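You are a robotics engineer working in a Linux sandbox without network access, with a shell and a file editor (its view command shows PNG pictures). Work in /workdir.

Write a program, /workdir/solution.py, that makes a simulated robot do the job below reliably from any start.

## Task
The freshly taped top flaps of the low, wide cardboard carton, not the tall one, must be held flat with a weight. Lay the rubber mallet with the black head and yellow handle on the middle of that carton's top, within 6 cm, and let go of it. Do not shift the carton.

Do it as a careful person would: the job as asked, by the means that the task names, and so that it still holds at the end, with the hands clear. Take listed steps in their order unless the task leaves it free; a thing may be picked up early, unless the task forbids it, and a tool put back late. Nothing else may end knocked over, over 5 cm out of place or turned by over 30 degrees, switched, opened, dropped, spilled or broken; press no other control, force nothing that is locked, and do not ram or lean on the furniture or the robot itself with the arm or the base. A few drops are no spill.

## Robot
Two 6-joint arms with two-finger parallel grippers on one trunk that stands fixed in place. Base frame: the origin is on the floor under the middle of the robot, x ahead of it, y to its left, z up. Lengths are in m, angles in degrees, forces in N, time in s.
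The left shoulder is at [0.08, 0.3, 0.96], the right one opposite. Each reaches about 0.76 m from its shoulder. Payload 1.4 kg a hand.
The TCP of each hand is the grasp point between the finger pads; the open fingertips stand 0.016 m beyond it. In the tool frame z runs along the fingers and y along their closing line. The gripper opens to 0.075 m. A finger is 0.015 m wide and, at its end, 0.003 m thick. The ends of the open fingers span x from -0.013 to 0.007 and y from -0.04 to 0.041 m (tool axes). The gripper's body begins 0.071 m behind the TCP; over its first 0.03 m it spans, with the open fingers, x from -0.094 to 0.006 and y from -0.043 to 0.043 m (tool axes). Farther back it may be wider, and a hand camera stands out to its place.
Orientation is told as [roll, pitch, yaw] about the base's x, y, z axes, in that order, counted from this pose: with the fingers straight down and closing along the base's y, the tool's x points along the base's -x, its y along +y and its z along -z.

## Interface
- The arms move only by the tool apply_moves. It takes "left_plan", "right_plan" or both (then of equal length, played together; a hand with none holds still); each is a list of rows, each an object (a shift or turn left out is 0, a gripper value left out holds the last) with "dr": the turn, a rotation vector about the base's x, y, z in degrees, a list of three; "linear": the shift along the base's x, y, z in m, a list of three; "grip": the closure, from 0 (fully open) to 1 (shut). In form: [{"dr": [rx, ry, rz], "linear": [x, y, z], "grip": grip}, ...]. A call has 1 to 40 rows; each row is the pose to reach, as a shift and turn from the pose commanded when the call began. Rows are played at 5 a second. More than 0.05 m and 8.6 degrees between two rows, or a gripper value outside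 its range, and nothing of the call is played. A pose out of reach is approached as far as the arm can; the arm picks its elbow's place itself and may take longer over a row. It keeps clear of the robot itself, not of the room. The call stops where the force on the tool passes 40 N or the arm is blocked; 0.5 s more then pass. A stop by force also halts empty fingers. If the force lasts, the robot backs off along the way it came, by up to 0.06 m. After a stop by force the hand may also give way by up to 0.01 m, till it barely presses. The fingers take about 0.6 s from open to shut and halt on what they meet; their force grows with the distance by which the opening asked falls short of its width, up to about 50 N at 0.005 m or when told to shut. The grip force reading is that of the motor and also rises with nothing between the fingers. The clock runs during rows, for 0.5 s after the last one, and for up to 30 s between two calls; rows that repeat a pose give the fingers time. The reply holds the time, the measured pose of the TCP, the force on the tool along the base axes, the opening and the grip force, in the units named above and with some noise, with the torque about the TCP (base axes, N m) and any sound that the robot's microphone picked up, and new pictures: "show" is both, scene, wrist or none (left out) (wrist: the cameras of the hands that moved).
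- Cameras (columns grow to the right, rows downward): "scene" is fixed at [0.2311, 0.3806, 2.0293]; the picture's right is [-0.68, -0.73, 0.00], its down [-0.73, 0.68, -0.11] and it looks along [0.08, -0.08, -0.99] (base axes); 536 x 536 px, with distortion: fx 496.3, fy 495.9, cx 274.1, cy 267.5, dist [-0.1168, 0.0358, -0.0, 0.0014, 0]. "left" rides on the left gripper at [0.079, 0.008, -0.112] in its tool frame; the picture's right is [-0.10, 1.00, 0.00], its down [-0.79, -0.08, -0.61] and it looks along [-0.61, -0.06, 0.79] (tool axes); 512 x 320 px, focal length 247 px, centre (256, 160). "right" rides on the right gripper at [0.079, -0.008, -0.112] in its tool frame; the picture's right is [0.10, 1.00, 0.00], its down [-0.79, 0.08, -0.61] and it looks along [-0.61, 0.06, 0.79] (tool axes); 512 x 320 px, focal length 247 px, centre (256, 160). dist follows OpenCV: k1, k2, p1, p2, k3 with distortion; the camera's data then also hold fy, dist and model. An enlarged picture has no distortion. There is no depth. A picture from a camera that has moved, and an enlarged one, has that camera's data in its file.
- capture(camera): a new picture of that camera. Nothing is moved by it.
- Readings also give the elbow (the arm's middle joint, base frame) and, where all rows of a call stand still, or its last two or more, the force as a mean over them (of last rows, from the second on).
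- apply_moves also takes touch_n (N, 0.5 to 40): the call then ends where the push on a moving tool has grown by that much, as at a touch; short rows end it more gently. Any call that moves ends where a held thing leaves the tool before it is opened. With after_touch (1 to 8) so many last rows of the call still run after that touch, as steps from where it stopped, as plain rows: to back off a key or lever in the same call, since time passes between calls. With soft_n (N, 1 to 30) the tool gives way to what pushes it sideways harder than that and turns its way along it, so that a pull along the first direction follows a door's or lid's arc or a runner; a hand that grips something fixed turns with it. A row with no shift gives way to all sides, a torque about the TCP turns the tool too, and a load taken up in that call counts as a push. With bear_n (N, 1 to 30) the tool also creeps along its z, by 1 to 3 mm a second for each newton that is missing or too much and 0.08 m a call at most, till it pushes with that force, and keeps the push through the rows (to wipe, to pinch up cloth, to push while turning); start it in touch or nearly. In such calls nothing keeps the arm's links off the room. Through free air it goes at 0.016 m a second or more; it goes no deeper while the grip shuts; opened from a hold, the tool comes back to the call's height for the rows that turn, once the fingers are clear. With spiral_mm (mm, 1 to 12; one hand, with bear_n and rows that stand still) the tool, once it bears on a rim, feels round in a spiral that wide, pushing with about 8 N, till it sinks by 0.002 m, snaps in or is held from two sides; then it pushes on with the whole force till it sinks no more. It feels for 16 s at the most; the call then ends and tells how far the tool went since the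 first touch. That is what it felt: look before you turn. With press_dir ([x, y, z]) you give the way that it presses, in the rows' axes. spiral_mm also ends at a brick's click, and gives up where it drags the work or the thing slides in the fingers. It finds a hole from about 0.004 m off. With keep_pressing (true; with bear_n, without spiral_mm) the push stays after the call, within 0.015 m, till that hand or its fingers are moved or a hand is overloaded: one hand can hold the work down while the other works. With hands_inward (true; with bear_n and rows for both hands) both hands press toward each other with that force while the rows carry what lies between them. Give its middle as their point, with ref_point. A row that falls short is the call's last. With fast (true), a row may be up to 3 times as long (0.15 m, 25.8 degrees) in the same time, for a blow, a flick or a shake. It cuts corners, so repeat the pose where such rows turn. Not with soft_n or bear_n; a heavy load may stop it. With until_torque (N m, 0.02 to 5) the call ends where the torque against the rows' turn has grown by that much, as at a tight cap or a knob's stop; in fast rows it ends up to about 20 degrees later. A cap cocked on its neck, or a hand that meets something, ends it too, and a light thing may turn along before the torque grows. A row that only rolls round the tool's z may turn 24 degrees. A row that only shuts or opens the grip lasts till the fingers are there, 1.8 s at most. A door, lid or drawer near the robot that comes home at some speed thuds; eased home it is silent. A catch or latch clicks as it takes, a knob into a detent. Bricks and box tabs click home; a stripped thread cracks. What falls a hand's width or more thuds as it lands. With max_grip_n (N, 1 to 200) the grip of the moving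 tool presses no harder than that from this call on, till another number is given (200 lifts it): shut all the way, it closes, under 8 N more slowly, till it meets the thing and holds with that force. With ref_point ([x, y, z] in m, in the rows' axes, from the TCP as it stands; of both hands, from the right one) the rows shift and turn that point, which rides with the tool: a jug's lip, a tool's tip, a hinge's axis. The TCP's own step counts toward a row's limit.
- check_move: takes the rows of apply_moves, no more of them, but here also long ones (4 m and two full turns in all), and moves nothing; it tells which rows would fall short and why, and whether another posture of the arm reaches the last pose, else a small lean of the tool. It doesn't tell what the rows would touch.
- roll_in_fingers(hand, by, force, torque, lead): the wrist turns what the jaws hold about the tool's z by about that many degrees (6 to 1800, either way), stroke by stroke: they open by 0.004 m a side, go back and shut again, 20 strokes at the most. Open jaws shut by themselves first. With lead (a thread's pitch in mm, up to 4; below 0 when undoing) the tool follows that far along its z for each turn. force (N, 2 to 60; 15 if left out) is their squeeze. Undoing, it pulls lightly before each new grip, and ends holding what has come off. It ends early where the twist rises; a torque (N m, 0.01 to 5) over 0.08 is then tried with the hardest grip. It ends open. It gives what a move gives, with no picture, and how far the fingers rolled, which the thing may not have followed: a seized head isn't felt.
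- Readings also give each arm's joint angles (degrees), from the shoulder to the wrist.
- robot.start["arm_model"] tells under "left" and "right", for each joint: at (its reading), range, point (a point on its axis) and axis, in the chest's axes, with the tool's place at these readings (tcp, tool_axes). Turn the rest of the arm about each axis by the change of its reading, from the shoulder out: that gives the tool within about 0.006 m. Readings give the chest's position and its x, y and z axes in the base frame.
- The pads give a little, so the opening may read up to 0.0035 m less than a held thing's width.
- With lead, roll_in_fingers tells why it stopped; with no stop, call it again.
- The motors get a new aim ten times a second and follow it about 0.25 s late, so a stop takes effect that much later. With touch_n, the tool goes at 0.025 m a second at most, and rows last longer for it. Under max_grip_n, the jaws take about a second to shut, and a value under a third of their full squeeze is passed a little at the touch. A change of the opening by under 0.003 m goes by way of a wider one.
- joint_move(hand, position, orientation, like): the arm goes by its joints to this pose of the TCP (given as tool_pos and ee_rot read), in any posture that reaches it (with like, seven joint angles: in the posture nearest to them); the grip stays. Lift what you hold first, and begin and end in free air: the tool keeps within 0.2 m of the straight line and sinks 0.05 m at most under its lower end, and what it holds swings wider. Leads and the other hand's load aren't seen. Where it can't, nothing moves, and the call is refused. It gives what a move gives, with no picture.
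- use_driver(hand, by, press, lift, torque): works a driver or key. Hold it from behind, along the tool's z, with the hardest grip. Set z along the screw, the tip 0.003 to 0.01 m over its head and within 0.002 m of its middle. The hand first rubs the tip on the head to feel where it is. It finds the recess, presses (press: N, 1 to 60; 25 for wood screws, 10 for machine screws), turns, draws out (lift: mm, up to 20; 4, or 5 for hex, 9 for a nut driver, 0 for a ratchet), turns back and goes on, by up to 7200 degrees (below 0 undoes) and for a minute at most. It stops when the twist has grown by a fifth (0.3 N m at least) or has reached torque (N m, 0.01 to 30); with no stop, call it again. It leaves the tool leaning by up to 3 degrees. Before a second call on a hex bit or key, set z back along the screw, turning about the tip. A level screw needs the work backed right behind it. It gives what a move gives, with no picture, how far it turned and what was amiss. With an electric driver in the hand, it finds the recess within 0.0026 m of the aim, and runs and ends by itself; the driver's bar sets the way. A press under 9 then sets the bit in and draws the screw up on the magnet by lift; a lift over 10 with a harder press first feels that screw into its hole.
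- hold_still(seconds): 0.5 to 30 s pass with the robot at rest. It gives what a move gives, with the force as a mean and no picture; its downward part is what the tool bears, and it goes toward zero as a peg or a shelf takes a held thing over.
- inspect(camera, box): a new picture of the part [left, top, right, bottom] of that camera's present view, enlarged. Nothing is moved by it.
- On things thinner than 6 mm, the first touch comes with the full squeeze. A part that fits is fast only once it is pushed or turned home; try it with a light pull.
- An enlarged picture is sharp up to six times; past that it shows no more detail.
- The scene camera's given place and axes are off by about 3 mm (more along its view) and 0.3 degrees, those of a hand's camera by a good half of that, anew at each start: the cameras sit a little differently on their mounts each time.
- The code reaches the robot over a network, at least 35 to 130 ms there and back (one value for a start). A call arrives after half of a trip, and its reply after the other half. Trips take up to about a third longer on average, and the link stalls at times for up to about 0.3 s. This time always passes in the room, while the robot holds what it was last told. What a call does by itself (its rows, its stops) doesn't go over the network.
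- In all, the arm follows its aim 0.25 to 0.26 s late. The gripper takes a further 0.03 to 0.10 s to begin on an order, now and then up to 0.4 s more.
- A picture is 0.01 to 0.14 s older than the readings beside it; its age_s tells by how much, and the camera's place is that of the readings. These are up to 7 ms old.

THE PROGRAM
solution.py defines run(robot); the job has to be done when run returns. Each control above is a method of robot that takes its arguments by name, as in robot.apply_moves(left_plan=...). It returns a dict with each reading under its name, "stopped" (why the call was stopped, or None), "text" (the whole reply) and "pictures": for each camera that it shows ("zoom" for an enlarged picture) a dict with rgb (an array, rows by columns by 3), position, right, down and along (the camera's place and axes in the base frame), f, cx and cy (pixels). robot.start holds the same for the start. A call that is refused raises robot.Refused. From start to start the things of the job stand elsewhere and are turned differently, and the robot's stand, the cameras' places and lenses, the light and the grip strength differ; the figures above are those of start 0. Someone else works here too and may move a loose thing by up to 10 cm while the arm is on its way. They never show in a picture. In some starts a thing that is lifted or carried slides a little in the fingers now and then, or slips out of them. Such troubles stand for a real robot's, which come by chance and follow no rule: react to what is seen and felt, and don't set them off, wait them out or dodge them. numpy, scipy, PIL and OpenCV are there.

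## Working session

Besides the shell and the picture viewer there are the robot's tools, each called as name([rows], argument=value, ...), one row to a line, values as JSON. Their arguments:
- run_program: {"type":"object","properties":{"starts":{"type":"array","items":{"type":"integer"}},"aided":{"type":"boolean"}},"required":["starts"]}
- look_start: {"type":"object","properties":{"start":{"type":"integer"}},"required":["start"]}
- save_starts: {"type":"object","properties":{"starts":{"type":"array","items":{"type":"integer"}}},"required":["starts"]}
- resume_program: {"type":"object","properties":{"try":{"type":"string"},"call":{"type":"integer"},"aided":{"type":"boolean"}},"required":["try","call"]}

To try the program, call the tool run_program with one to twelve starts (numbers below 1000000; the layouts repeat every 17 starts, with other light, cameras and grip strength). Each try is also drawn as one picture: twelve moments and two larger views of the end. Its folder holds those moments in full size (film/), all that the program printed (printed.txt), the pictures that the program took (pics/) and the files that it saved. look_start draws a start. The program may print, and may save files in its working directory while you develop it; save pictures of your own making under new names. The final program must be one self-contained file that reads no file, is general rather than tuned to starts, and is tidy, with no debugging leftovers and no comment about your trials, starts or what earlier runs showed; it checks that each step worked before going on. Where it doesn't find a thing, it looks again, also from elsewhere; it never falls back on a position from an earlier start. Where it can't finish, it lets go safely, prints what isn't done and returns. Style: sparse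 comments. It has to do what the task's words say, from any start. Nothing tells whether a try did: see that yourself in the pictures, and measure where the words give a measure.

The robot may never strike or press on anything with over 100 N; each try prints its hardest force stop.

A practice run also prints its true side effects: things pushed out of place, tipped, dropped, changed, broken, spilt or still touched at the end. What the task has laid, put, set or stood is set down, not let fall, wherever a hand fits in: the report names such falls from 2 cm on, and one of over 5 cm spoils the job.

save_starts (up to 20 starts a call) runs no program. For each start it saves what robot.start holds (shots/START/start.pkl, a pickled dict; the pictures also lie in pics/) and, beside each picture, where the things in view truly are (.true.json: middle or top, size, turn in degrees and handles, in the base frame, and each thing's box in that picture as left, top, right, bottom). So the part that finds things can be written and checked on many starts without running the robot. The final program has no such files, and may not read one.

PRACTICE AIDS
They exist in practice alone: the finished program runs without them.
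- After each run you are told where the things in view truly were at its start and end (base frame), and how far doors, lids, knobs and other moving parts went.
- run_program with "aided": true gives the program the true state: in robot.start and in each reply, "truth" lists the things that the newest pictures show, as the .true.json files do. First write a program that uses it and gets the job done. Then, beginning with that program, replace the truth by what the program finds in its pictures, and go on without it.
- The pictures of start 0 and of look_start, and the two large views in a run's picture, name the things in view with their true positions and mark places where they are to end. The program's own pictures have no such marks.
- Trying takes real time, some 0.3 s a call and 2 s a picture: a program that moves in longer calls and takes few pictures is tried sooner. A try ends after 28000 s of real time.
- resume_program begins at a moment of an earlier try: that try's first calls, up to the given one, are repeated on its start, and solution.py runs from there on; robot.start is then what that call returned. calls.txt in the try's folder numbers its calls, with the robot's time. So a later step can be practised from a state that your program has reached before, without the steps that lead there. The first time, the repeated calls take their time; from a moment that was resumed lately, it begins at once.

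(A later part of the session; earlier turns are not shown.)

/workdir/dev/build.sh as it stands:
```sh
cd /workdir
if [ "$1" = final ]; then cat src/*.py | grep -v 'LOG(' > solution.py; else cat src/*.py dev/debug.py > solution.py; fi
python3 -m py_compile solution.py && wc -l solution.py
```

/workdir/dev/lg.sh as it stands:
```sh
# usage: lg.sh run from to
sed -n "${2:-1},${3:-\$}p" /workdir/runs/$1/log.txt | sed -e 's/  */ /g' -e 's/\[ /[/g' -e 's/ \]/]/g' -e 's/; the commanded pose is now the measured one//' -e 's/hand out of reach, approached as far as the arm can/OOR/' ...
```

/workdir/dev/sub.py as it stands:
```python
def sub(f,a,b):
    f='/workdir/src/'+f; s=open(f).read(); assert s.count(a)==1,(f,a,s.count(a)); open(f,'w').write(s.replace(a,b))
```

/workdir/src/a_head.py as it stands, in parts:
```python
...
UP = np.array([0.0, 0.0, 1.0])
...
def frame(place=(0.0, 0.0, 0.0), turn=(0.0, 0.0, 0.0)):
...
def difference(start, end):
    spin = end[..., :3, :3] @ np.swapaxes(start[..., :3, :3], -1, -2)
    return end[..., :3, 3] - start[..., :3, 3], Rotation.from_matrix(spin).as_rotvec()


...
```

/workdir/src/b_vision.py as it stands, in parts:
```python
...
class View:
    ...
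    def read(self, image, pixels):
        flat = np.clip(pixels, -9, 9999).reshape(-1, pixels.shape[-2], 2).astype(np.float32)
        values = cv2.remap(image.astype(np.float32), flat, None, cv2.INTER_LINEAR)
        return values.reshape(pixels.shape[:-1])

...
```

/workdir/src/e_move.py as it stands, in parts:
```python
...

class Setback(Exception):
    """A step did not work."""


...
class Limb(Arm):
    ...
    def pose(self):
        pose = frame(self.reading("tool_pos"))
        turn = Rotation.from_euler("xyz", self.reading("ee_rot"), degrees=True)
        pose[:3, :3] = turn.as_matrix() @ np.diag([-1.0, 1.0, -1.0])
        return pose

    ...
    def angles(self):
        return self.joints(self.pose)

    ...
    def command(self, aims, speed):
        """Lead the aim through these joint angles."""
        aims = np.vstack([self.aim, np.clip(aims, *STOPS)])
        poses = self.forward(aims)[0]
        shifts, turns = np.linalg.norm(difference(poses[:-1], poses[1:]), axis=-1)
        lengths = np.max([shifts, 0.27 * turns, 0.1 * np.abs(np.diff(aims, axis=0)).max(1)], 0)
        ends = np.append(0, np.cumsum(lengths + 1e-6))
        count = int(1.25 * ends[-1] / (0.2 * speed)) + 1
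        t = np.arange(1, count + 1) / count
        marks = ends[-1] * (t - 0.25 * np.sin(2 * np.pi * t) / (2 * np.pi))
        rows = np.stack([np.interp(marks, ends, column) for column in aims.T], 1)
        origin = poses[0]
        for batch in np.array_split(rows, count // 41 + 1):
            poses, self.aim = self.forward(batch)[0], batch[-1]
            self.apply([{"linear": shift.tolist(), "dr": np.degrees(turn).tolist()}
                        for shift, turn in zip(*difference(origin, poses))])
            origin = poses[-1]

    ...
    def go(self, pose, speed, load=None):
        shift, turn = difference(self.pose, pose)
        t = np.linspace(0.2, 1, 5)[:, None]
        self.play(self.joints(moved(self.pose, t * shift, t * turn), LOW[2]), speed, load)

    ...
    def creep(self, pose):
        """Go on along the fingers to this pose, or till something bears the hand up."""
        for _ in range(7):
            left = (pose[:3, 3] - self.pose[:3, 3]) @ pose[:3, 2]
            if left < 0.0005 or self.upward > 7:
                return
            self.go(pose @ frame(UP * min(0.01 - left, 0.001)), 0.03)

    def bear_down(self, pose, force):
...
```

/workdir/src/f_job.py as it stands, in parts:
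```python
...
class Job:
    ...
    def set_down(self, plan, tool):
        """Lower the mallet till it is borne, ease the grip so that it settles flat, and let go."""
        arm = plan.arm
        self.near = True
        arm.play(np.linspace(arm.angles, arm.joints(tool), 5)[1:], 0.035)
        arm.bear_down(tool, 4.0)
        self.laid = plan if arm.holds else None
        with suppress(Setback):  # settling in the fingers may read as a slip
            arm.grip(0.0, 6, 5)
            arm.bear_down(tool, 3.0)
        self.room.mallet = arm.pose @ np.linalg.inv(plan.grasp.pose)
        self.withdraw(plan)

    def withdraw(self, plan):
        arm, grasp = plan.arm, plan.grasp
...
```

```bash
cd /workdir && sh dev/lg.sh 023_start42 5 36 200; grep -n "force on the tool" runs/023_start42/log.txt | head -2 | cut -c1-500; sed -n 1,30p runs/023_start42/calls.txt
```

```text
 3 capture scene
ROOM carton [0.609 0.169 0.923] 149 mallet [0.376 0.009 0.786] -42 flat
PLAN right lean 54 tilt 0 cam-head s 0.087 cost 4.7 roll 0 [0.591 0.154 0.923] -60
 4 t31 r n2 [0 0 0] [0 0 0] -> [332 -350 1032] [0 -41 -11] F [2 1 2] gap 0.0398 lag [1 0 0] q [0.2 -0.2 -0.1 -0.2 -0.3 0.1] 
 5 t40 r n29 [62 258 -158] [-72 -34 113] -> [394 -91 876] [-53 4 138] F [0 -3 2] gap 0.0398 lag [0 -1 -2] q [-0.2 -0.3 0. 0.2 0.1 -0.5] 
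 6 capture right
 SIGHT ag 0.85 y 0.99 d 0.94 shift [3. 18. -11.] turn [-1.3 0.3 0.3]
 7 capture scene
 8 t44 r n8 [36 26 -36] [1 0 0] -> [427 -69 836] [-53 3 138] F [-3 -2 2] gap 0.0398 lag [4 2 1] q [-0.1 -0.4 -0.8 0.1 0.1 0.2] 
 9 capture right
 SIGHT ag 0.75 y 0.99 d 0.92 shift [3. -0. 3.] turn [-0.7 0.6 0.1]
 10 t45 r n4 [14 14 -19] [0 2 0] -> [444 -54 820] [-52 2 139] F [-3 -1 2] gap 0.0398 lag [0 1 -2] q [-0. -0.2 -0.4 0.6 0.2 0.2] 
 11 capture right
 SIGHT ag 0.70 y 0.89 d 0.93 shift [-0. 1. -1.] turn [1.2 -0.9 -1.5]
 12 t47 r n4 [8 6 -3] [0 -3 -2] -> [450 -49 816] [-53 4 137] F [-1 -2 5] gap 0.0398 lag [2 2 0] q [0.2 -0.7 -0.3 -0.9 -0.4 0.4] 
 13 t48 r n3 [4 6 -8] [0 0 0] -> [453 -45 811] [-53 4 137] F [-5 -4 6] gap 0.0398 lag [3 3 -4] q [0.1 -1.4 -0.9 -0.8 -0.1 0.5] 
 14 t50 r n2 [2 5 -6] [0 1 1] -> [456 -42 812] [-54 4 136] F [0 1 -1] gap 0.0398 lag [2 6 -10] q [0.1 -2.3 -1.8 0.3 0.9 0.4] stopped in row 2 (right hand): the force on the tool passed its limit at 40
Setback: stopped in row 2 (right hand): the force on the tool passed its limit at 40 N (the readings are from after the stop)
 15 t51 r n2 [0 0 0] [0 0 0] -> [458 -41 816] [-55 4 136] F [-1 0 0] gap 0.0499 lag [-2 -2 -4] q [-0.1 -0.1 -0.1 1. 0.1 -0.1] 
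 16 t53 r n6 [-17 -15 16] [0 0 0] -> [440 -57 825] [-54 3 137] F [1 2 -2] gap 0.0499 lag [-1 -1 2] q [-0. 0.6 0.3 0.3 -0. -0.3] 
 17 t54 r n4 [-12 -13 19] [0 -1 0] -> [427 -69 843] [-55 4 136] F [2 1 -2] gap 0.0499 lag [0 -1 3] q [-0.1 0.8 0.2 0.3 -0.2 -0.4] 
 18 t56 r n5 [-6 -5 32] [0 0 0] -> [423 -74 877] [-56 4 136] F [1 2 -3] gap 0.0499 lag [-1 -2 1] q [-0.2 0.5 0.3 0.3 0. -0.5] 
 19 t64 r n28 [-89 -278 158] [75 34 -108] -> [332 -352 1031] [0 -41 -10] F [0 2 -3] gap 0.0499 lag [0 -1 5] q [-0.1 -0.1 -1. 0.6 -0.3 0.4] 
 20 capture scene
ROOM carton [0.609 0.169 0.923] 149 mallet [0.376 0.009 0.786] -42 flat
PLAN left lean 24 tilt 28 cam-tail s 0.069 cost 5.4 roll 0 [0.615 0.199 0.923] -100
 21 t79 l n2 [0 0 0] [0 0 0] -> [292 458 1037] [-1 -41 35] F [0 0 0] gap 0.0499 lag [-3 3 1] q [0.9 0.4 0.1 -0. -0.5 0.5] 
 22 t87 l n28 [86 -478 -170] [28 12 -72] -> [380 -23 874] [28 -27 -54] F [1 0 2] gap 0.0499 lag [-3 6 -6] q [-0.1 -0.1 1.3 -0.2 0.5 0.1] 
 23 capture left
 SIGHT ag 0.81 y 0.99 d 0.95 shift [9. 5. 12.] turn [-2.7 -4.1 1.2]
 24 capture scene
 25 t90 l n5 [28 -13 -11] [-7 -2 0] -> [405 -33 862] [26 -33 -53] F [-2 2 2] gap 0.0499 lag [-1 3 -6] q [0.2 0. 1.6 -1.7 -0.3 0.2] 
21: 14 t50 r n2 [ 2  5 -6] [0 1 1] -> [456 -42 812] [-54   4 136] F [ 0  1 -1] gap 0.0398 G 0.0 lag [  2   6 -10] q [ 0.1 -2.3 -1.8  0.3  0.9  0.4] stopped in row 2 (right hand): the force on the tool passed its limit at 40 N (the readings are from after the stop); the commanded pose is now the measured one
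22:Setback: stopped in row 2 (right hand): the force on the tool passed its limit at 40 N (the readings are from after the stop); the commanded pose is now the measured one
1 13.4 s apply_moves
2 17.4 s apply_moves
3 17.6 s capture
4 31.1 s apply_moves
5 40.2 s apply_moves
6 40.3 s capture
7 40.7 s capture
8 43.5 s apply_moves
9 43.7 s capture
10 45.3 s apply_moves
11 45.5 s capture
12 47.1 s apply_moves
13 48.4 s apply_moves
14 49.6 s apply_moves
15 50.9 s apply_moves
16 52.8 s apply_moves
17 54.2 s apply_moves
18 55.9 s apply_moves
19 64.0 s apply_moves
20 64.2 s capture
21 78.6 s apply_moves
22 87.1 s apply_moves
23 87.3 s capture
24 87.6 s capture
25 89.8 s apply_moves
26 90.0 s capture
27 91.7 s apply_moves
28 92.7 s apply_moves
29 93.8 s apply_moves
30 94.0 s capture
```

```bash
cd /workdir && python3 - <<'EOF'
exec(open('dev/sub.py').read())
M='e_move.py'
sub(M,'''class Setback(Exception):''','''CREEP, TOUCH = 0.025, 18


class Setback(Exception):''')
sub(M,'''        """Lead the aim through these joint angles."""
''','''        """Lead the aim through these joint angles. At creeping speed, a touch stops the move."""
        guard = {"touch_n": TOUCH} if speed <= CREEP else {}
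''')
sub(M,'''for shift, turn in zip(*difference(origin, poses))])''','''for shift, turn in zip(*difference(origin, poses))], **guard)''')
sub(M,'''        for _ in range(7):
            left = (pose[:3, 3] - self.pose[:3, 3]) @ pose[:3, 2]
            if left < 0.0005 or self.upward > 7:
                return
            self.go(pose @ frame(UP * min(0.01 - left, 0.001)), 0.03)
''','''        with suppress(Setback):
            for _ in range(7):
                left = (pose[:3, 3] - self.pose[:3, 3]) @ pose[:3, 2]
                if left < 0.0005 or self.upward > 7:
                    return
                self.go(pose @ frame(UP * min(0.01 - left, 0.001)), CREEP)
''')
sub(M,'or till something bears the hand up."""','or till they touch something."""')
EOF
sh dev/build.sh
```

```text
1293 solution.py
```

run_program(starts=[42,16,25,33,6,3,1,23], aided=true)

```text
start 42: the program ran to its end; ended at 97 s after 33 calls; force stops 1, the hardest at 40 N; side effects: none; picture: runs/024_start42/film.png
truly, at the start (base frame, m): rubber mallet middle [0.389, 0.016, 0.818], turned -42.0 degrees; carton middle [0.62, 0.176, 0.859], turned 149.0 degrees; tape measure middle [0.652, -0.158, 0.823], turned -135.0 degrees
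truly, at the end (base frame, m): rubber mallet middle [0.582, 0.153, 0.956], turned -58.0 degrees; carton middle [0.62, 0.176, 0.859], turned 149.0 degrees; tape measure middle [0.652, -0.158, 0.823], turned -135.0 degrees
PLAN right lean 54 tilt 0 cam-head s 0.087 cost 4.7 roll 0 [0.591 0.154 0.923] -60
Done: the mallet lies 4.4 cm from the middle of the low carton's top.

start 16: the program ran to its end; ended at 86 s after 33 calls; force stops 0; side effects: none; picture: runs/024_start16/film.png
truly, at the start (base frame, m): rubber mallet middle [0.487, -0.132, 0.819], turned 140.0 degrees; carton middle [0.783, 0.019, 0.859], turned 127.0 degrees; tape measure middle [0.742, -0.317, 0.823], turned -135.0 degrees
truly, at the end (base frame, m): rubber mallet middle [0.757, -0.013, 0.956], turned 130.0 degrees; carton middle [0.783, 0.019, 0.859], turned 127.0 degrees
PLAN right lean -54 tilt -18 cam-head s 0.075 cost 10.8 roll 9 [ 0.763 -0.004  0.921] 136
Done: the mallet lies 4.1 cm from the middle of the low carton's top.

start 25: the program ran to its end; ended at 95 s after 33 calls; force stops 0; side effects: none; picture: runs/024_start25/film.png
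truly, at the start (base frame, m): rubber mallet middle [0.389, 0.016, 0.818], turned -42.0 degrees; carton middle [0.62, 0.176, 0.859], turned 149.0 degrees; tape measure middle [0.652, -0.158, 0.823], turned -135.0 degrees
truly, at the end (base frame, m): rubber mallet middle [0.599, 0.164, 0.956], turned -65.0 degrees; carton middle [0.62, 0.176, 0.859], turned 149.0 degrees; tape measure middle [0.652, -0.158, 0.823], turned -135.0 degrees
PLAN right lean 54 tilt 0 cam-head s 0.087 cost 5.3 roll 0 [0.605 0.158 0.92 ] -64
Done: the mallet lies 2.5 cm from the middle of the low carton's top.

start 33: the program ran to its end; ended at 140 s after 56 calls; force stops 0; side effects: none; picture: runs/024_start33/film.png
truly, at the start (base frame, m): rubber mallet middle [0.487, -0.132, 0.819], turned 140.0 degrees; carton middle [0.783, 0.019, 0.859], turned 127.0 degrees; tape measure middle [0.742, -0.317, 0.823], turned -135.0 degrees
truly, at the end (base frame, m): rubber mallet middle [0.756, 0.03, 0.956], turned 85.0 degrees; carton middle [0.783, 0.019, 0.859], turned 127.0 degrees
PLAN right lean -54 tilt -18 cam-head s 0.075 cost 9.4 roll 9 [0.757 0.008 0.927] 140
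Setback: stopped in row 15 (right hand): the held thing left the tool; the commanded pose is now the measured one
PLAN left lean -54 tilt -9 cam-head s 0.081 cost 7.9 roll 10 [0.757 0.027 0.927] 80
Done: the mallet lies 2.9 cm from the middle of the low carton's top.

start 6: the program ran to its end; ended at 94 s after 33 calls; force stops 0; side effects: none; picture: runs/024_start6/film.png
truly, at the start (base frame, m): rubber mallet middle [0.747, -0.318, 0.819], turned -132.0 degrees; carton middle [0.592, -0.002, 0.859], turned -102.0 degrees
truly, at the end (base frame, m): rubber mallet middle [0.599, 0.026, 0.956], turned -104.0 degrees; carton middle [0.592, -0.002, 0.859], turned -102.0 degrees
PLAN right lean 44 tilt -9 cam-head s 0.081 cost 4.3 roll 0 [0.599 0.031 0.928] -100
Done: the mallet lies 2.9 cm from the middle of the low carton's top.

start 3: the program ran to its end; ended at 95 s after 36 calls; force stops 0; side effects: none; picture: runs/024_start3/film.png
truly, at the start (base frame, m): rubber mallet middle [0.559, -0.123, 0.819], turned 124.0 degrees; carton middle [0.803, 0.066, 0.859], turned -128.0 degrees; tape measure middle [0.741, -0.246, 0.823], turned -135.0 degrees
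truly, at the end (base frame, m): rubber mallet middle [0.769, 0.067, 0.956], turned 85.0 degrees; carton middle [0.803, 0.066, 0.859], turned -128.0 degrees
PLAN left lean -54 tilt -18 cam-head s 0.075 cost 10.5 roll 10 [0.772 0.065 0.926] 80
Done: the mallet lies 3.4 cm from the middle of the low carton's top.

start 1: the program ran to its end; ended at 95 s after 33 calls; force stops 0; side effects: none; picture: runs/024_start1/film.png
truly, at the start (base frame, m): rubber mallet middle [0.435, 0.167, 0.819], turned -99.0 degrees; carton middle [0.731, 0.089, 0.859], turned -94.0 degrees; tape measure middle [0.5, -0.171, 0.823], turned 180.0 degrees
truly, at the end (base frame, m): rubber mallet middle [0.729, 0.106, 0.956], turned -103.0 degrees; carton middle [0.731, 0.089, 0.859], turned -94.0 degrees; tape measure middle [0.5, -0.171, 0.823], turned 180.0 degrees
PLAN left lean 54 tilt 0 cam-head s 0.087 cost 4.7 roll 0 [0.73  0.107 0.917] -104
Done: the mallet lies 1.8 cm from the middle of the low carton's top.

start 23: the program ran to its end; ended at 95 s after 37 calls; force stops 0; side effects: none; picture: runs/024_start23/film.png
truly, at the start (base frame, m): rubber mallet middle [0.747, -0.318, 0.819], turned -132.0 degrees; carton middle [0.592, -0.002, 0.859], turned -102.0 degrees
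truly, at the end (base frame, m): rubber mallet middle [0.594, 0.022, 0.956], turned -102.0 degrees; carton middle [0.592, -0.002, 0.859], turned -102.0 degrees
PLAN right lean 44 tilt -9 cam-head s 0.081 cost 4.4 roll 0 [0.6   0.024 0.923] -100
Done: the mallet lies 2.6 cm from the middle of the low carton's top.
```

```bash
cd /workdir && ls && ls runs | tail -20 && wc -l src/*.py && cat dev/build.sh
```

```text
__pycache__
dev
m0.png
m1.png
m2.png
pics
runs
shots
solution.py
src
src_old1
src_old2
start0
v.png
023_start11
023_start14
023_start15
023_start16
023_start32
023_start41
023_start42
023_start49
023_start5
023_start6
023_start7
023_start9
024_start1
024_start16
024_start23
024_start25
024_start3
024_start33
024_start42
024_start6
   92 src/a_head.py
  363 src/b_vision.py
  110 src/c_robot.py
  241 src/d_plan.py
  149 src/e_move.py
  274 src/f_job.py
 1229 total
cd /workdir
if [ "$1" = final ]; then cat src/*.py | grep -v 'LOG(' > solution.py; else cat src/*.py dev/debug.py > solution.py; fi
python3 -m py_compile solution.py && wc -l solution.py
```

```bash
cd /workdir && cat src/a_head.py src/b_vision.py
```

```text
"""Lay the rubber mallet on the middle of the low carton's top.

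Poses are 4 x 4 matrices in the base frame. The mallet's frame lies on the surface that it
rests on, under its middle, with x toward the head. The carton's frame is its top's middle.
"""
from contextlib import suppress
from types import SimpleNamespace

import cv2
import numpy as np
from scipy import ndimage, optimize
from scipy.spatial.transform import Rotation

CARTON = np.array([0.38, 0.30, 0.137])
HEAD = np.array([0.131, 0.0, 0.029])
HEAD_RADIUS, HEAD_HALF = 0.029, 0.0505
SHAFT_RADIUS, SHAFT_THIN, GRIP_RADIUS = 0.0115, 0.0095, 0.016
SHAFT_FROM, SHAFT_TO, TAIL = -0.059, 0.102, -0.16
BALANCE, WEIGHT = 0.097, 6.5
SLOPE = 0.061
TABLE = 0.59
CLUTTER = 0.07
CELL = 0.005
UP = np.array([0.0, 0.0, 1.0])


# ---------------------------------------------------------------- geometry

def unit(v):
    return v / np.maximum(np.linalg.norm(v, axis=-1, keepdims=True), 1e-9)


def frame(place=(0.0, 0.0, 0.0), turn=(0.0, 0.0, 0.0)):
    place, turn = np.broadcast_arrays(np.asarray(place, float), np.asarray(turn, float))
    pose = np.zeros(place.shape[:-1] + (4, 4))
    spin = Rotation.from_rotvec(turn.reshape(-1, 3).copy()).as_matrix()
    pose[..., :3, :3] = spin.reshape(place.shape[:-1] + (3, 3))
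    pose[..., :3, 3], pose[..., 3, 3] = place, 1.0
    return pose


def carry(pose, points):
    return points @ np.swapaxes(pose[..., :3, :3], -1, -2) + pose[..., None, :3, 3]


def spot(pose, point):
    return pose[..., :3, :3] @ np.asarray(point, float) + pose[..., :3, 3]


def moved(pose, shift=(0.0, 0.0, 0.0), turn=(0.0, 0.0, 0.0), pivot=None):
    pivot = pose[..., :3, 3] if pivot is None else pivot
    return frame(pivot + np.asarray(shift), turn) @ frame(-pivot) @ pose


def difference(start, end):
    spin = end[..., :3, :3] @ np.swapaxes(start[..., :3, :3], -1, -2)
    return end[..., :3, 3] - start[..., :3, 3], Rotation.from_matrix(spin).as_rotvec()


def heading(pose):
    return np.arctan2(pose[..., 1, 0], pose[..., 0, 0])


def on_handle(s):
    s = np.asarray(s, float)
    return np.stack([s, 0 * s, HEAD[2] + SLOPE * (s - HEAD[0])], -1)


def on_end(sign):
    """The mallet's frame, from the surface, when its head stands on one of its faces."""
    return (frame([HEAD[0], 0, 0.0535], [0, -0.136, 0]) @ frame(turn=[sign * np.pi / 2, 0, 0])
            @ frame(turn=[0, SLOPE, 0]) @ frame(-HEAD))


def stands(mallet):
    return abs(mallet[2, 1]) > 0.7


def box_gap(pose, points, half):
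    out = np.abs((points - pose[:3, 3]) @ pose[:3, :3]) - half
    x, y, z = out[..., 0], out[..., 1], out[..., 2]
    outside = np.sqrt(np.maximum(x, 0) ** 2 + np.maximum(y, 0) ** 2 + np.maximum(z, 0) ** 2)
    return outside + np.minimum(np.maximum(np.maximum(x, y), z), 0)


def carton_gap(carton, points):
    return box_gap(moved(carton, -UP * CARTON[2]), points, CARTON * [0.5, 0.5, 1])


def grid(*axes):
    return np.stack(np.meshgrid(*axes, indexing="ij"), -1).reshape(-1, len(axes))


# ---------------------------------------------------------------- vision

class View:
    """A picture with its camera, its colour maps and the mask of what the hand hides in it."""

    def __init__(self, picture, white=None):
        self.data = picture
        self.place = np.asarray(picture["position"], float)
        self.axes = np.array([picture["right"], picture["down"], picture["along"]], float)
        self.rgb = cv2.GaussianBlur(np.asarray(picture["rgb"], np.float32), (0, 0), 0.7)
        self.size = np.array(self.rgb.shape[1::-1])
        log = np.log(self.rgb + 8)
        if white is None:
            flat = log.reshape(-1, 3)[::7]
            light = flat.sum(1)
            flat = flat[light >= np.percentile(light, 40)]
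            tint = flat[:, 0] - flat[:, 2]
            white = np.median(flat[tint <= np.percentile(tint, 60)], 0)
        self.white = white
        r, g, b = np.moveaxis(log - white, -1, 0)
        self.yellow, self.red, self.olive = 2 * g - r - b, r - g, g - b
        self.light = (r + g + b) / 3
        self.hidden = np.zeros(self.light.shape, np.uint8)

    def project(self, points):
        local = (points - self.place) @ self.axes.T
        depth = np.maximum(local[..., 2], 0.01)
        x, y = local[..., 0] / depth, local[..., 1] / depth
        if self.data.get("dist") is not None:
            k1, k2, p1, p2, k3 = self.data["dist"]
            r = np.minimum(x * x + y * y, 1.5)
            gain = 1 + r * (k1 + r * (k2 + r * k3))
            x, y = (x * gain + 2 * p1 * x * y + p2 * (r + 2 * x * x),
                    y * gain + 2 * p2 * x * y + p1 * (r + 2 * y * y))
        f = self.data["f"]
        return np.stack([self.data["cx"] - 0.5 + f * x,
                         self.data["cy"] - 0.5 + self.data.get("fy", f) * y], -1)

    def holds(self, pixels, border=1):
        return ((pixels >= border) & (pixels <= self.size - 1 - border)).all(-1)

    def read(self, image, pixels):
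        flat = np.clip(pixels, -9, 9999).reshape(-1, pixels.shape[-2], 2).astype(np.float32)
        values = cv2.remap(image.astype(np.float32), flat, None, cv2.INTER_LINEAR)
        return values.reshape(pixels.shape[:-1])

    def at(self, image, points):
        return self.read(image, self.project(points))

    def paint(self, parts, grow=0):
        """The mask of the convex hulls of these point sets."""
        mask = np.zeros(self.light.shape, np.uint8)
        for part in parts:
            pixels = np.clip(self.project(part), -3000, 3000).round().astype(np.int32)
            cv2.fillConvexPoly(mask, cv2.convexHull(pixels), 1)
        return cv2.dilate(mask, np.ones((2 * grow + 1,) * 2, np.uint8))


def ramp(values, low, high):
    return np.clip((values - low) / (high - low), 0, 1)


def level_grid(height, cell):
    x, y = np.meshgrid(np.arange(0.0, 1.2, cell), np.arange(-1.0, 1.0, cell))
    return np.stack([x, y, np.full_like(x, height)], -1)


def look_up(chart, points):
    cells = np.array([points[..., 1] + 1.0, points[..., 0]]) / CELL
    return ndimage.map_coordinates(chart, cells, order=1, mode="nearest")


def match(view, images, template, height, cell, radius, angles, count):
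    """The best level poses of a template (one weight map an image) at this height."""
    ground = level_grid(height, cell)
    planes = [view.at(image, ground) for image in images]
    steps = np.arange(-round(radius / cell), round(radius / cell) + 1) * cell
    x, y = np.meshgrid(steps, steps)
    scores = []
    for a in angles:
        weights = template(x * np.cos(a) + y * np.sin(a), y * np.cos(a) - x * np.sin(a))
        scores.append(sum(cv2.filter2D(p, -1, w.astype(np.float32), borderType=cv2.BORDER_CONSTANT)
                          for p, w in zip(planes, weights)))
    best, which = np.max(scores, 0), np.argmax(scores, 0)
    found = []
    for _ in range(count):
        index = np.unravel_index(best.argmax(), best.shape)
        found.append((float(best[index]), frame(ground[index], UP * angles[which[index]])))
        best[np.linalg.norm(ground - ground[index], axis=-1) < radius / 3] = -9
    return found


def share(region):
    return region / max(region.sum(), 1)


def find_edges(view, image, pixels, normals, reach):
    """How far along each normal the image falls most steeply, and by how much."""
    steps = np.arange(-reach - 1.5, reach + 1.6, 0.5)
    profile = view.read(image, pixels[:, None] + steps[:, None] * normals[:, None])
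    fall, steps = profile[:, :-4] - profile[:, 4:], steps[2:-2]
    k = (fall * (1 - 0.4 * (steps / reach) ** 2))[:, 1:-1].argmax(1) + 1
    a, b, c = (fall[np.arange(len(k)), k + i] for i in (-1, 0, 1))
    fine = np.clip((a - c) / np.minimum(a - 2 * b + c, -1e-6) / 4, -0.25, 0.25)
    return steps[k] + fine, b


def outline(view, pose, part, count):
    """Points round a convex part's silhouette, with their pixels and outward normals."""
    pixels = view.project(carry(pose, part))
    a = cv2.convexHull(pixels.astype(np.float32), returnPoints=False)[:, 0]
    b = np.roll(a, -1)
    ends = np.cumsum(np.linalg.norm(pixels[b] - pixels[a], axis=1))
    marks = np.linspace(0, ends[-1], count, endpoint=False)
    k = np.searchsorted(ends, marks, "right")
    t = (ends[k] - marks) / np.diff(ends, prepend=0)[k]
    points = part[b[k]] + t[:, None] * (part[a[k]] - part[b[k]])
    normals = unit(pixels[b[k]] - pixels[a[k]])[:, ::-1] * [1, -1]
    return points, view.project(carry(pose, points)), normals


def fit_pose(view, pose, measure, prior, pivot, sigma, reaches):
    """Fit a model's edges to the picture; sigma is the prior's spread in shift and turn."""
    sigma = np.asarray(sigma, float)
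    change = frame(-pivot) @ pose @ np.linalg.inv(prior) @ frame(pivot)
    state = np.concatenate(difference(np.eye(4), change))

    def posed(v):
        return moved(prior, v[..., :3], v[..., 3:], pivot)

    miss, spread = np.zeros(0), sigma
    for reach in reaches:
        points, normals, offsets, weights = measure(view, posed(state), reach)
        if len(points) < 10:
            break
        goal = (view.project(carry(posed(state), points)) * normals).sum(-1) + offsets
        for _ in range(4):
            trials = state + np.vstack([np.zeros(6), 1e-4 * np.eye(6)])
            along = (view.project(carry(posed(trials), points)) * normals).sum(-1)
            miss, slope = goal - along[0], (along[1:] - along[0]).T / 1e-4
            trust = weights / (1 + (miss / max(reach / 3, 0.8)) ** 2) ** 2 / 4
            normal = slope.T @ (slope * trust[:, None]) + np.diag(sigma ** -2)
            state = state + np.linalg.solve(normal, slope.T @ (trust * miss) - state / sigma ** 2)
        spread = np.sqrt(np.diag(np.linalg.inv(normal)))
        miss = np.where(weights > 0.3, np.abs(miss), 9.0)
    return posed(state), miss, spread


def mallet_parts():
    ring = np.linspace(0, 2 * np.pi, 24, endpoint=False)
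    c, s = np.cos(ring), np.sin(ring)

    def tube(*stations):
        return np.vstack([on_handle(x) + np.stack([0 * c, wide * c, high * s], -1) for x, wide, high in stations])

    head = np.vstack([HEAD + np.stack([r * c, 0 * c + y * side, r * s], -1) for side in (1, -1)
                      for y, r in ((0.02, HEAD_RADIUS), (0.046, 0.0275), (HEAD_HALF, 0.025))])
    shaft = tube((SHAFT_FROM, SHAFT_RADIUS, SHAFT_THIN), (SHAFT_TO, SHAFT_RADIUS, SHAFT_THIN))
    grip = tube((-0.144, GRIP_RADIUS, GRIP_RADIUS), (-0.088, GRIP_RADIUS, GRIP_RADIUS), (SHAFT_FROM, 0.012, 0.012))
    return head, shaft, grip


def head_gap(points):
    d = points - HEAD
    out = np.hypot(d[..., 0], d[..., 2]) - HEAD_RADIUS, np.abs(d[..., 1]) - HEAD_HALF
    return np.hypot(*np.maximum(out, 0)) + np.minimum(np.maximum(*out), 0)


def handle_gap(points):
    s = np.clip(points[..., 0], TAIL + GRIP_RADIUS, SHAFT_TO)
    radius = np.interp(s, [-0.088, -0.03], [GRIP_RADIUS, SHAFT_RADIUS])
    return np.linalg.norm(points - on_handle(s), axis=-1) - radius


def behind(view, pose, points, gap):
    eye = spot(np.linalg.inv(pose), view.place)
    rays = unit(eye - points)[:, None] * np.arange(0.004, 0.2, 0.004)[:, None]
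    return (gap(points[:, None] + rays) < -0.001).any(1)


def mallet_edges(view, pose, reach):
    """Outline points of the mallet, their normals, and the edges that lie beside them."""
    found = []
    grey = view.rgb.mean(-1)
    images = -np.sqrt(grey + 4), 0.5 * (view.yellow + view.olive), -np.sqrt(grey + 4)
    others = handle_gap, head_gap, head_gap
    for part, image, other, firm in zip(mallet_parts(), images, others, (1.2, 0.3, 1.2)):
        points, pixels, normals = outline(view, pose, part, 90)
        keep = view.holds(pixels, reach + 3) & ~behind(view, pose, points, other)
        keep &= (points[:, 0] > -0.14) & ((other(points) > 0.002) | (other is head_gap))
        keep &= view.read(view.hidden, pixels) < 0.1
        if keep.any():
            offsets, fall = find_edges(view, image, pixels[keep], normals[keep], reach)
            found.append((points[keep], normals[keep], offsets, ramp(fall, 0.2 * firm, firm)))
    return [np.concatenate(x) for x in zip(*found)] or [np.zeros(0)] * 4


def mallet_likeness(view, poses):
    """For each pose: how yellow its shaft is against the sides, and how dark its head."""
    stations = on_handle(np.linspace(SHAFT_FROM + 0.006, SHAFT_TO - 0.006, 24))
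    head = HEAD + grid([-0.014, 0.014], [-0.038, -0.02, 0.02, 0.038], [-0.012, 0.012])
    stations = stations[~behind(view, poses[0], stations, lambda p: head_gap(p) - 0.004)]
    shaft = carry(poses, stations)
    side = unit(np.cross(poses[:, None, :3, 0], shaft - view.place))

    def mean(image, points, unseen):
        if not points.size:
            return np.full(len(poses), unseen)
        pixels = view.project(points)
        seen = view.holds(pixels) & (view.read(view.hidden, pixels) < 0.5)
        return ((view.read(image, pixels) * seen).sum(1) + 2 * unseen) / (seen.sum(1) + 2)

    yellow = ramp(view.yellow, 0.33, 0.55)
    inner = mean(yellow, np.concatenate([shaft + k * side for k in (-0.006, 0, 0.006)], 1), 0.65)
    outer = mean(yellow, np.concatenate([shaft + k * side for k in (-0.019, 0.019)], 1), 0.0)
    return inner - outer, mean(ramp(-view.light, 0.35, 0.8), carry(poses, head), 0.6)


def fit_mallet(view, guess, prior, pivot, sigma, reaches):
    pose, miss, _ = fit_pose(view, guess, mallet_edges, prior, pivot, sigma, reaches)
    shaft, head = mallet_likeness(view, pose[None])
    agree = float((miss < 1.5).sum() / max(len(miss), 40))
    return SimpleNamespace(pose=pose, agree=agree, yellow=shaft[0], dark=head[0])


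def mallet_template(s, t):
    t = np.abs(t)
    along = (s > SHAFT_FROM) & (s < SHAFT_TO)
    head = (np.abs(s - HEAD[0]) < 0.024) & (t < 0.045)
    grip = (s > -0.14) & (s < SHAFT_FROM) & (t < 0.012)
    beside = (s > TAIL) & (s < SHAFT_TO - 0.01) & (t > 0.022) & (t < 0.045)
    yellow = share(along & (t < 0.01)) - share(along & beside) - 0.5 * share(head | grip)
    return yellow, 0.3 * share(head) + 0.15 * share(grip) - 0.15 * share(beside)


def leaning(view, carton, place):
    """The likeliest pose near this one, if any, with the handle propped on the carton."""
    steps = np.linspace(-0.05, 0.05, 11)
    x, y, turn, pitch = grid(steps, steps, 10 * steps, np.radians(np.arange(16, 61, 4))).T
    poses = place @ frame(HEAD + np.stack([x, y, 0 * x], -1), turn[:, None] * UP)
    poses = poses @ frame(turn=pitch[:, None] * [0, 1, 0]) @ frame(-HEAD)
    gap = carton_gap(carton, carry(poses, on_handle(np.linspace(TAIL + 0.01, HEAD[0], 15)))).min(1)
    poses = poses[np.abs(gap - 0.013) < 0.008]
    return [poses[sum(mallet_likeness(view, poses)).argmax()]] if len(poses) else []


def find_mallet(view, carton):
    """The mallet's pose on the table or on the carton: lying, leaning, or with its head on end."""
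    images = [image * (1 - view.hidden) for image in (ramp(view.yellow, 0.35, 0.6), ramp(-view.light, 0.5, 0.9))]
    reverse = moved(frame(), turn=UP * np.pi, pivot=on_handle((SHAFT_FROM + SHAFT_TO) / 2))
    guesses = []
    for height in (carton[2, 3] - CARTON[2], carton[2, 3]):
        for score, place in match(view, images, mallet_template, height + HEAD[2], 0.006, 0.18,
                                  np.radians(np.arange(0, 360, 6)), 2):
            place = moved(place, -UP * HEAD[2])
            over = box_gap(carton, spot(place, [BALANCE, 0, 0]), [*CARTON[:2] / 2, 9]) < 0
            if score > 0.4 and over == (height == carton[2, 3]):
                guesses += [place, place @ on_end(1), place @ reverse @ on_end(1)]
                guesses += [] if over else leaning(view, carton, place)
    fits = [fit_mallet(view, guess, guess, guess[:3, 3], [0.05, 0.05, 0.005, 1e-3, 1e-3, 0.2], (7, 5, 3, 2, 2))
            for guess in guesses]
    fits = [fit for fit in fits if fit.yellow > 0.5 and fit.dark > 0.55 and fit.agree > 0.42]
    return max(fits, key=lambda fit: fit.agree).pose if fits else None


def hand_mask(view, tool, opening):
    parts = [grid([-0.094, 0.006], [-0.05, 0.05], [-0.071])]
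    for balls in np.split(finger_balls(opening, 2), 2):
        corners = balls[:, None, :3] + balls[:, None, 3:] * grid([-1, 1], [-1, 1], [0])
        parts.append(corners.reshape(-1, 3))
    return view.paint([carry(tool, part) for part in parts], 4)


def track_mallet(view, prior, tool, span):
    """The mallet's pose as a hand's camera sees it, sought within span of where it is expected."""
    steps = np.linspace(-span, span, 9)
    offsets = grid(steps, steps, steps[2:7:2] * 0.7, [0.0], [0.0], [-0.08, 0.0, 0.08])
    offsets = offsets[np.argsort(np.abs(offsets).sum(1))]
    shifts, pivot = carry(frame(turn=UP * heading(prior)), offsets[:, :3]), tool[:3, 3]
    trials = moved(prior, shifts, offsets[:, 3:], pivot)
    shaft, head = mallet_likeness(view, trials)
    rim, _, normals = outline(view, prior, mallet_parts()[0], 40)
    inner, outer = (view.project(carry(trials, rim) + k * normals @ view.axes[:2]) for k in (-0.005, 0.005))
    contrast = ramp(view.read(view.light, outer) - view.read(view.light, inner), 0.1, 0.6)
    contrast = (contrast * view.holds(inner) * view.holds(outer) * (view.read(view.hidden, inner) < 0.5)).mean(1)
    scores = shaft + head + 1.5 * contrast - 4 * np.linalg.norm(shifts, axis=1) - abs(offsets[:, 5])
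    fit = fit_mallet(view, trials[scores.argmax()], prior, pivot, [span / 2] * 3 + [0.07] * 3, (16, 10, 6, 4, 3, 2))
    LOG("sight", prior, fit, tool)
    return fit.pose if fit.yellow > 0.45 and fit.dark > 0.45 and fit.agree > 0.35 else None


def carton_corners(grow=0.0):
    half = CARTON[:2] / 2 + grow
    return grid([-half[0], half[0]], [-half[1], half[1]], [-CARTON[2], 0.0])


def carton_edges(view, pose, reach):
    points, pixels, normals = outline(view, pose, carton_corners(), 200)
    offsets, fall = find_edges(view, np.minimum(view.red, 0.3), pixels, normals, reach)
    edge = pixels + offsets[:, None] * normals
    keep = view.holds(edge, 4) & (view.read(view.red, edge + 4 * normals) < 0.12)
    keep &= view.read(view.light, edge + 4 * normals) > -1.3
    return points, normals, offsets, keep * ramp(fall, 0.03, 0.1)


def fit_carton(view, guess, lift):
    pose, miss, spread = fit_pose(view, guess, carton_edges, guess, guess[:3, 3],
                                  [0.05, 0.05, lift, 1e-3, 1e-3, 0.2], (22, 14, 8, 4, 2))
    top = carry(pose, grid(np.linspace(-0.17, 0.17, 14), np.linspace(-0.13, 0.13, 10), [0.0]))
    filled = (view.at(view.red, top) > 0.04).mean()
    agree = (miss < 1.2).mean()
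    sure = agree > 0.4 and filled > 0.5 and spread[:2].max() < 0.004
    return SimpleNamespace(pose=pose, sure=sure, agree=agree)


def carton_template(s, t):
    s, t = np.abs(s), np.abs(t)
    top = (s < CARTON[0] / 2) & (t < CARTON[1] / 2)
    rim = (s < CARTON[0] / 2 + 0.03) & (t < CARTON[1] / 2 + 0.03) & ~top
    tape = top & (s < 0.02)
    return share(top & (s > 0.03)) - 0.5 * share(rim) - 0.3 * share(tape),


def find_carton(view, height, lift=0.05):
    """The pose of the carton whose top has the low one's size at about this height."""
    card = (view.red > 0.09) & (view.yellow < 0.35) & (view.olive > 0.22) & (view.light > -1.2)
    if card.sum() < 500:
        return None
    top = np.percentile(view.light[card], 70)
    tone = np.median(view.red[card & (view.light > top - 0.15)])
    image = ramp(view.red, 0.6 * tone, 0.85 * tone) * ramp(view.light, top - 0.4, top - 0.2) * card
    fits = [fit_carton(view, pose, lift) for score, pose in match(
        view, [image], carton_template, height, 0.008, 0.29, np.radians(np.arange(0, 180, 3)), 3)
        if score > 0.3]
    fits = [f for f in fits if f.sure and abs(f.pose[2, 3] - height) < 0.06]
    return max(fits, key=lambda f: f.agree).pose if fits else None


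def survey_table(view, height, hidden):
    """The table's pose, and a chart of the distance to the other things that lie on it."""
    yellow = cv2.GaussianBlur(view.yellow, (0, 0), 1.5)
    bare = (yellow > 0.025) & (view.red < 0.06) & (view.light > -0.8) & (hidden == 0)
    if bare.sum() < 1000:
        return None
    tone = np.median(view.light[bare])
    evidence = 2 * ramp(yellow, 0.0, 0.035) * (view.red < 0.06) * (view.light > tone - 0.45) - 1
    evidence = evidence * (hidden == 0)

    def square(s, t):
        return share(np.maximum(np.abs(s), np.abs(t)) < TABLE / 2),

    (score, pose), = match(view, [evidence], square, height, 0.01, 0.43, np.radians(np.arange(0, 90, 1.5)), 1)
    if score < 0.1:
        return None
    ground = level_grid(height + CLUTTER / 2, CELL)
    other = (view.at(view.light, ground) < tone - 0.65) | (view.at(view.olive, ground) < -0.15)
    rays = ground - view.place
    beneath = ground + rays * (height - ground[..., 2:]) / rays[..., 2:]
    other &= (box_gap(pose, beneath, [TABLE / 2, TABLE / 2, 1]) < -0.012) & (view.at(hidden, ground) < 0.1)
    other = ndimage.binary_opening(ndimage.binary_closing(other), np.ones((3, 3)))
    apart = ndimage.distance_transform_edt(~other) * CELL if other.any() else np.ones(other.shape)
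    return SimpleNamespace(pose=pose, apart=apart)
```

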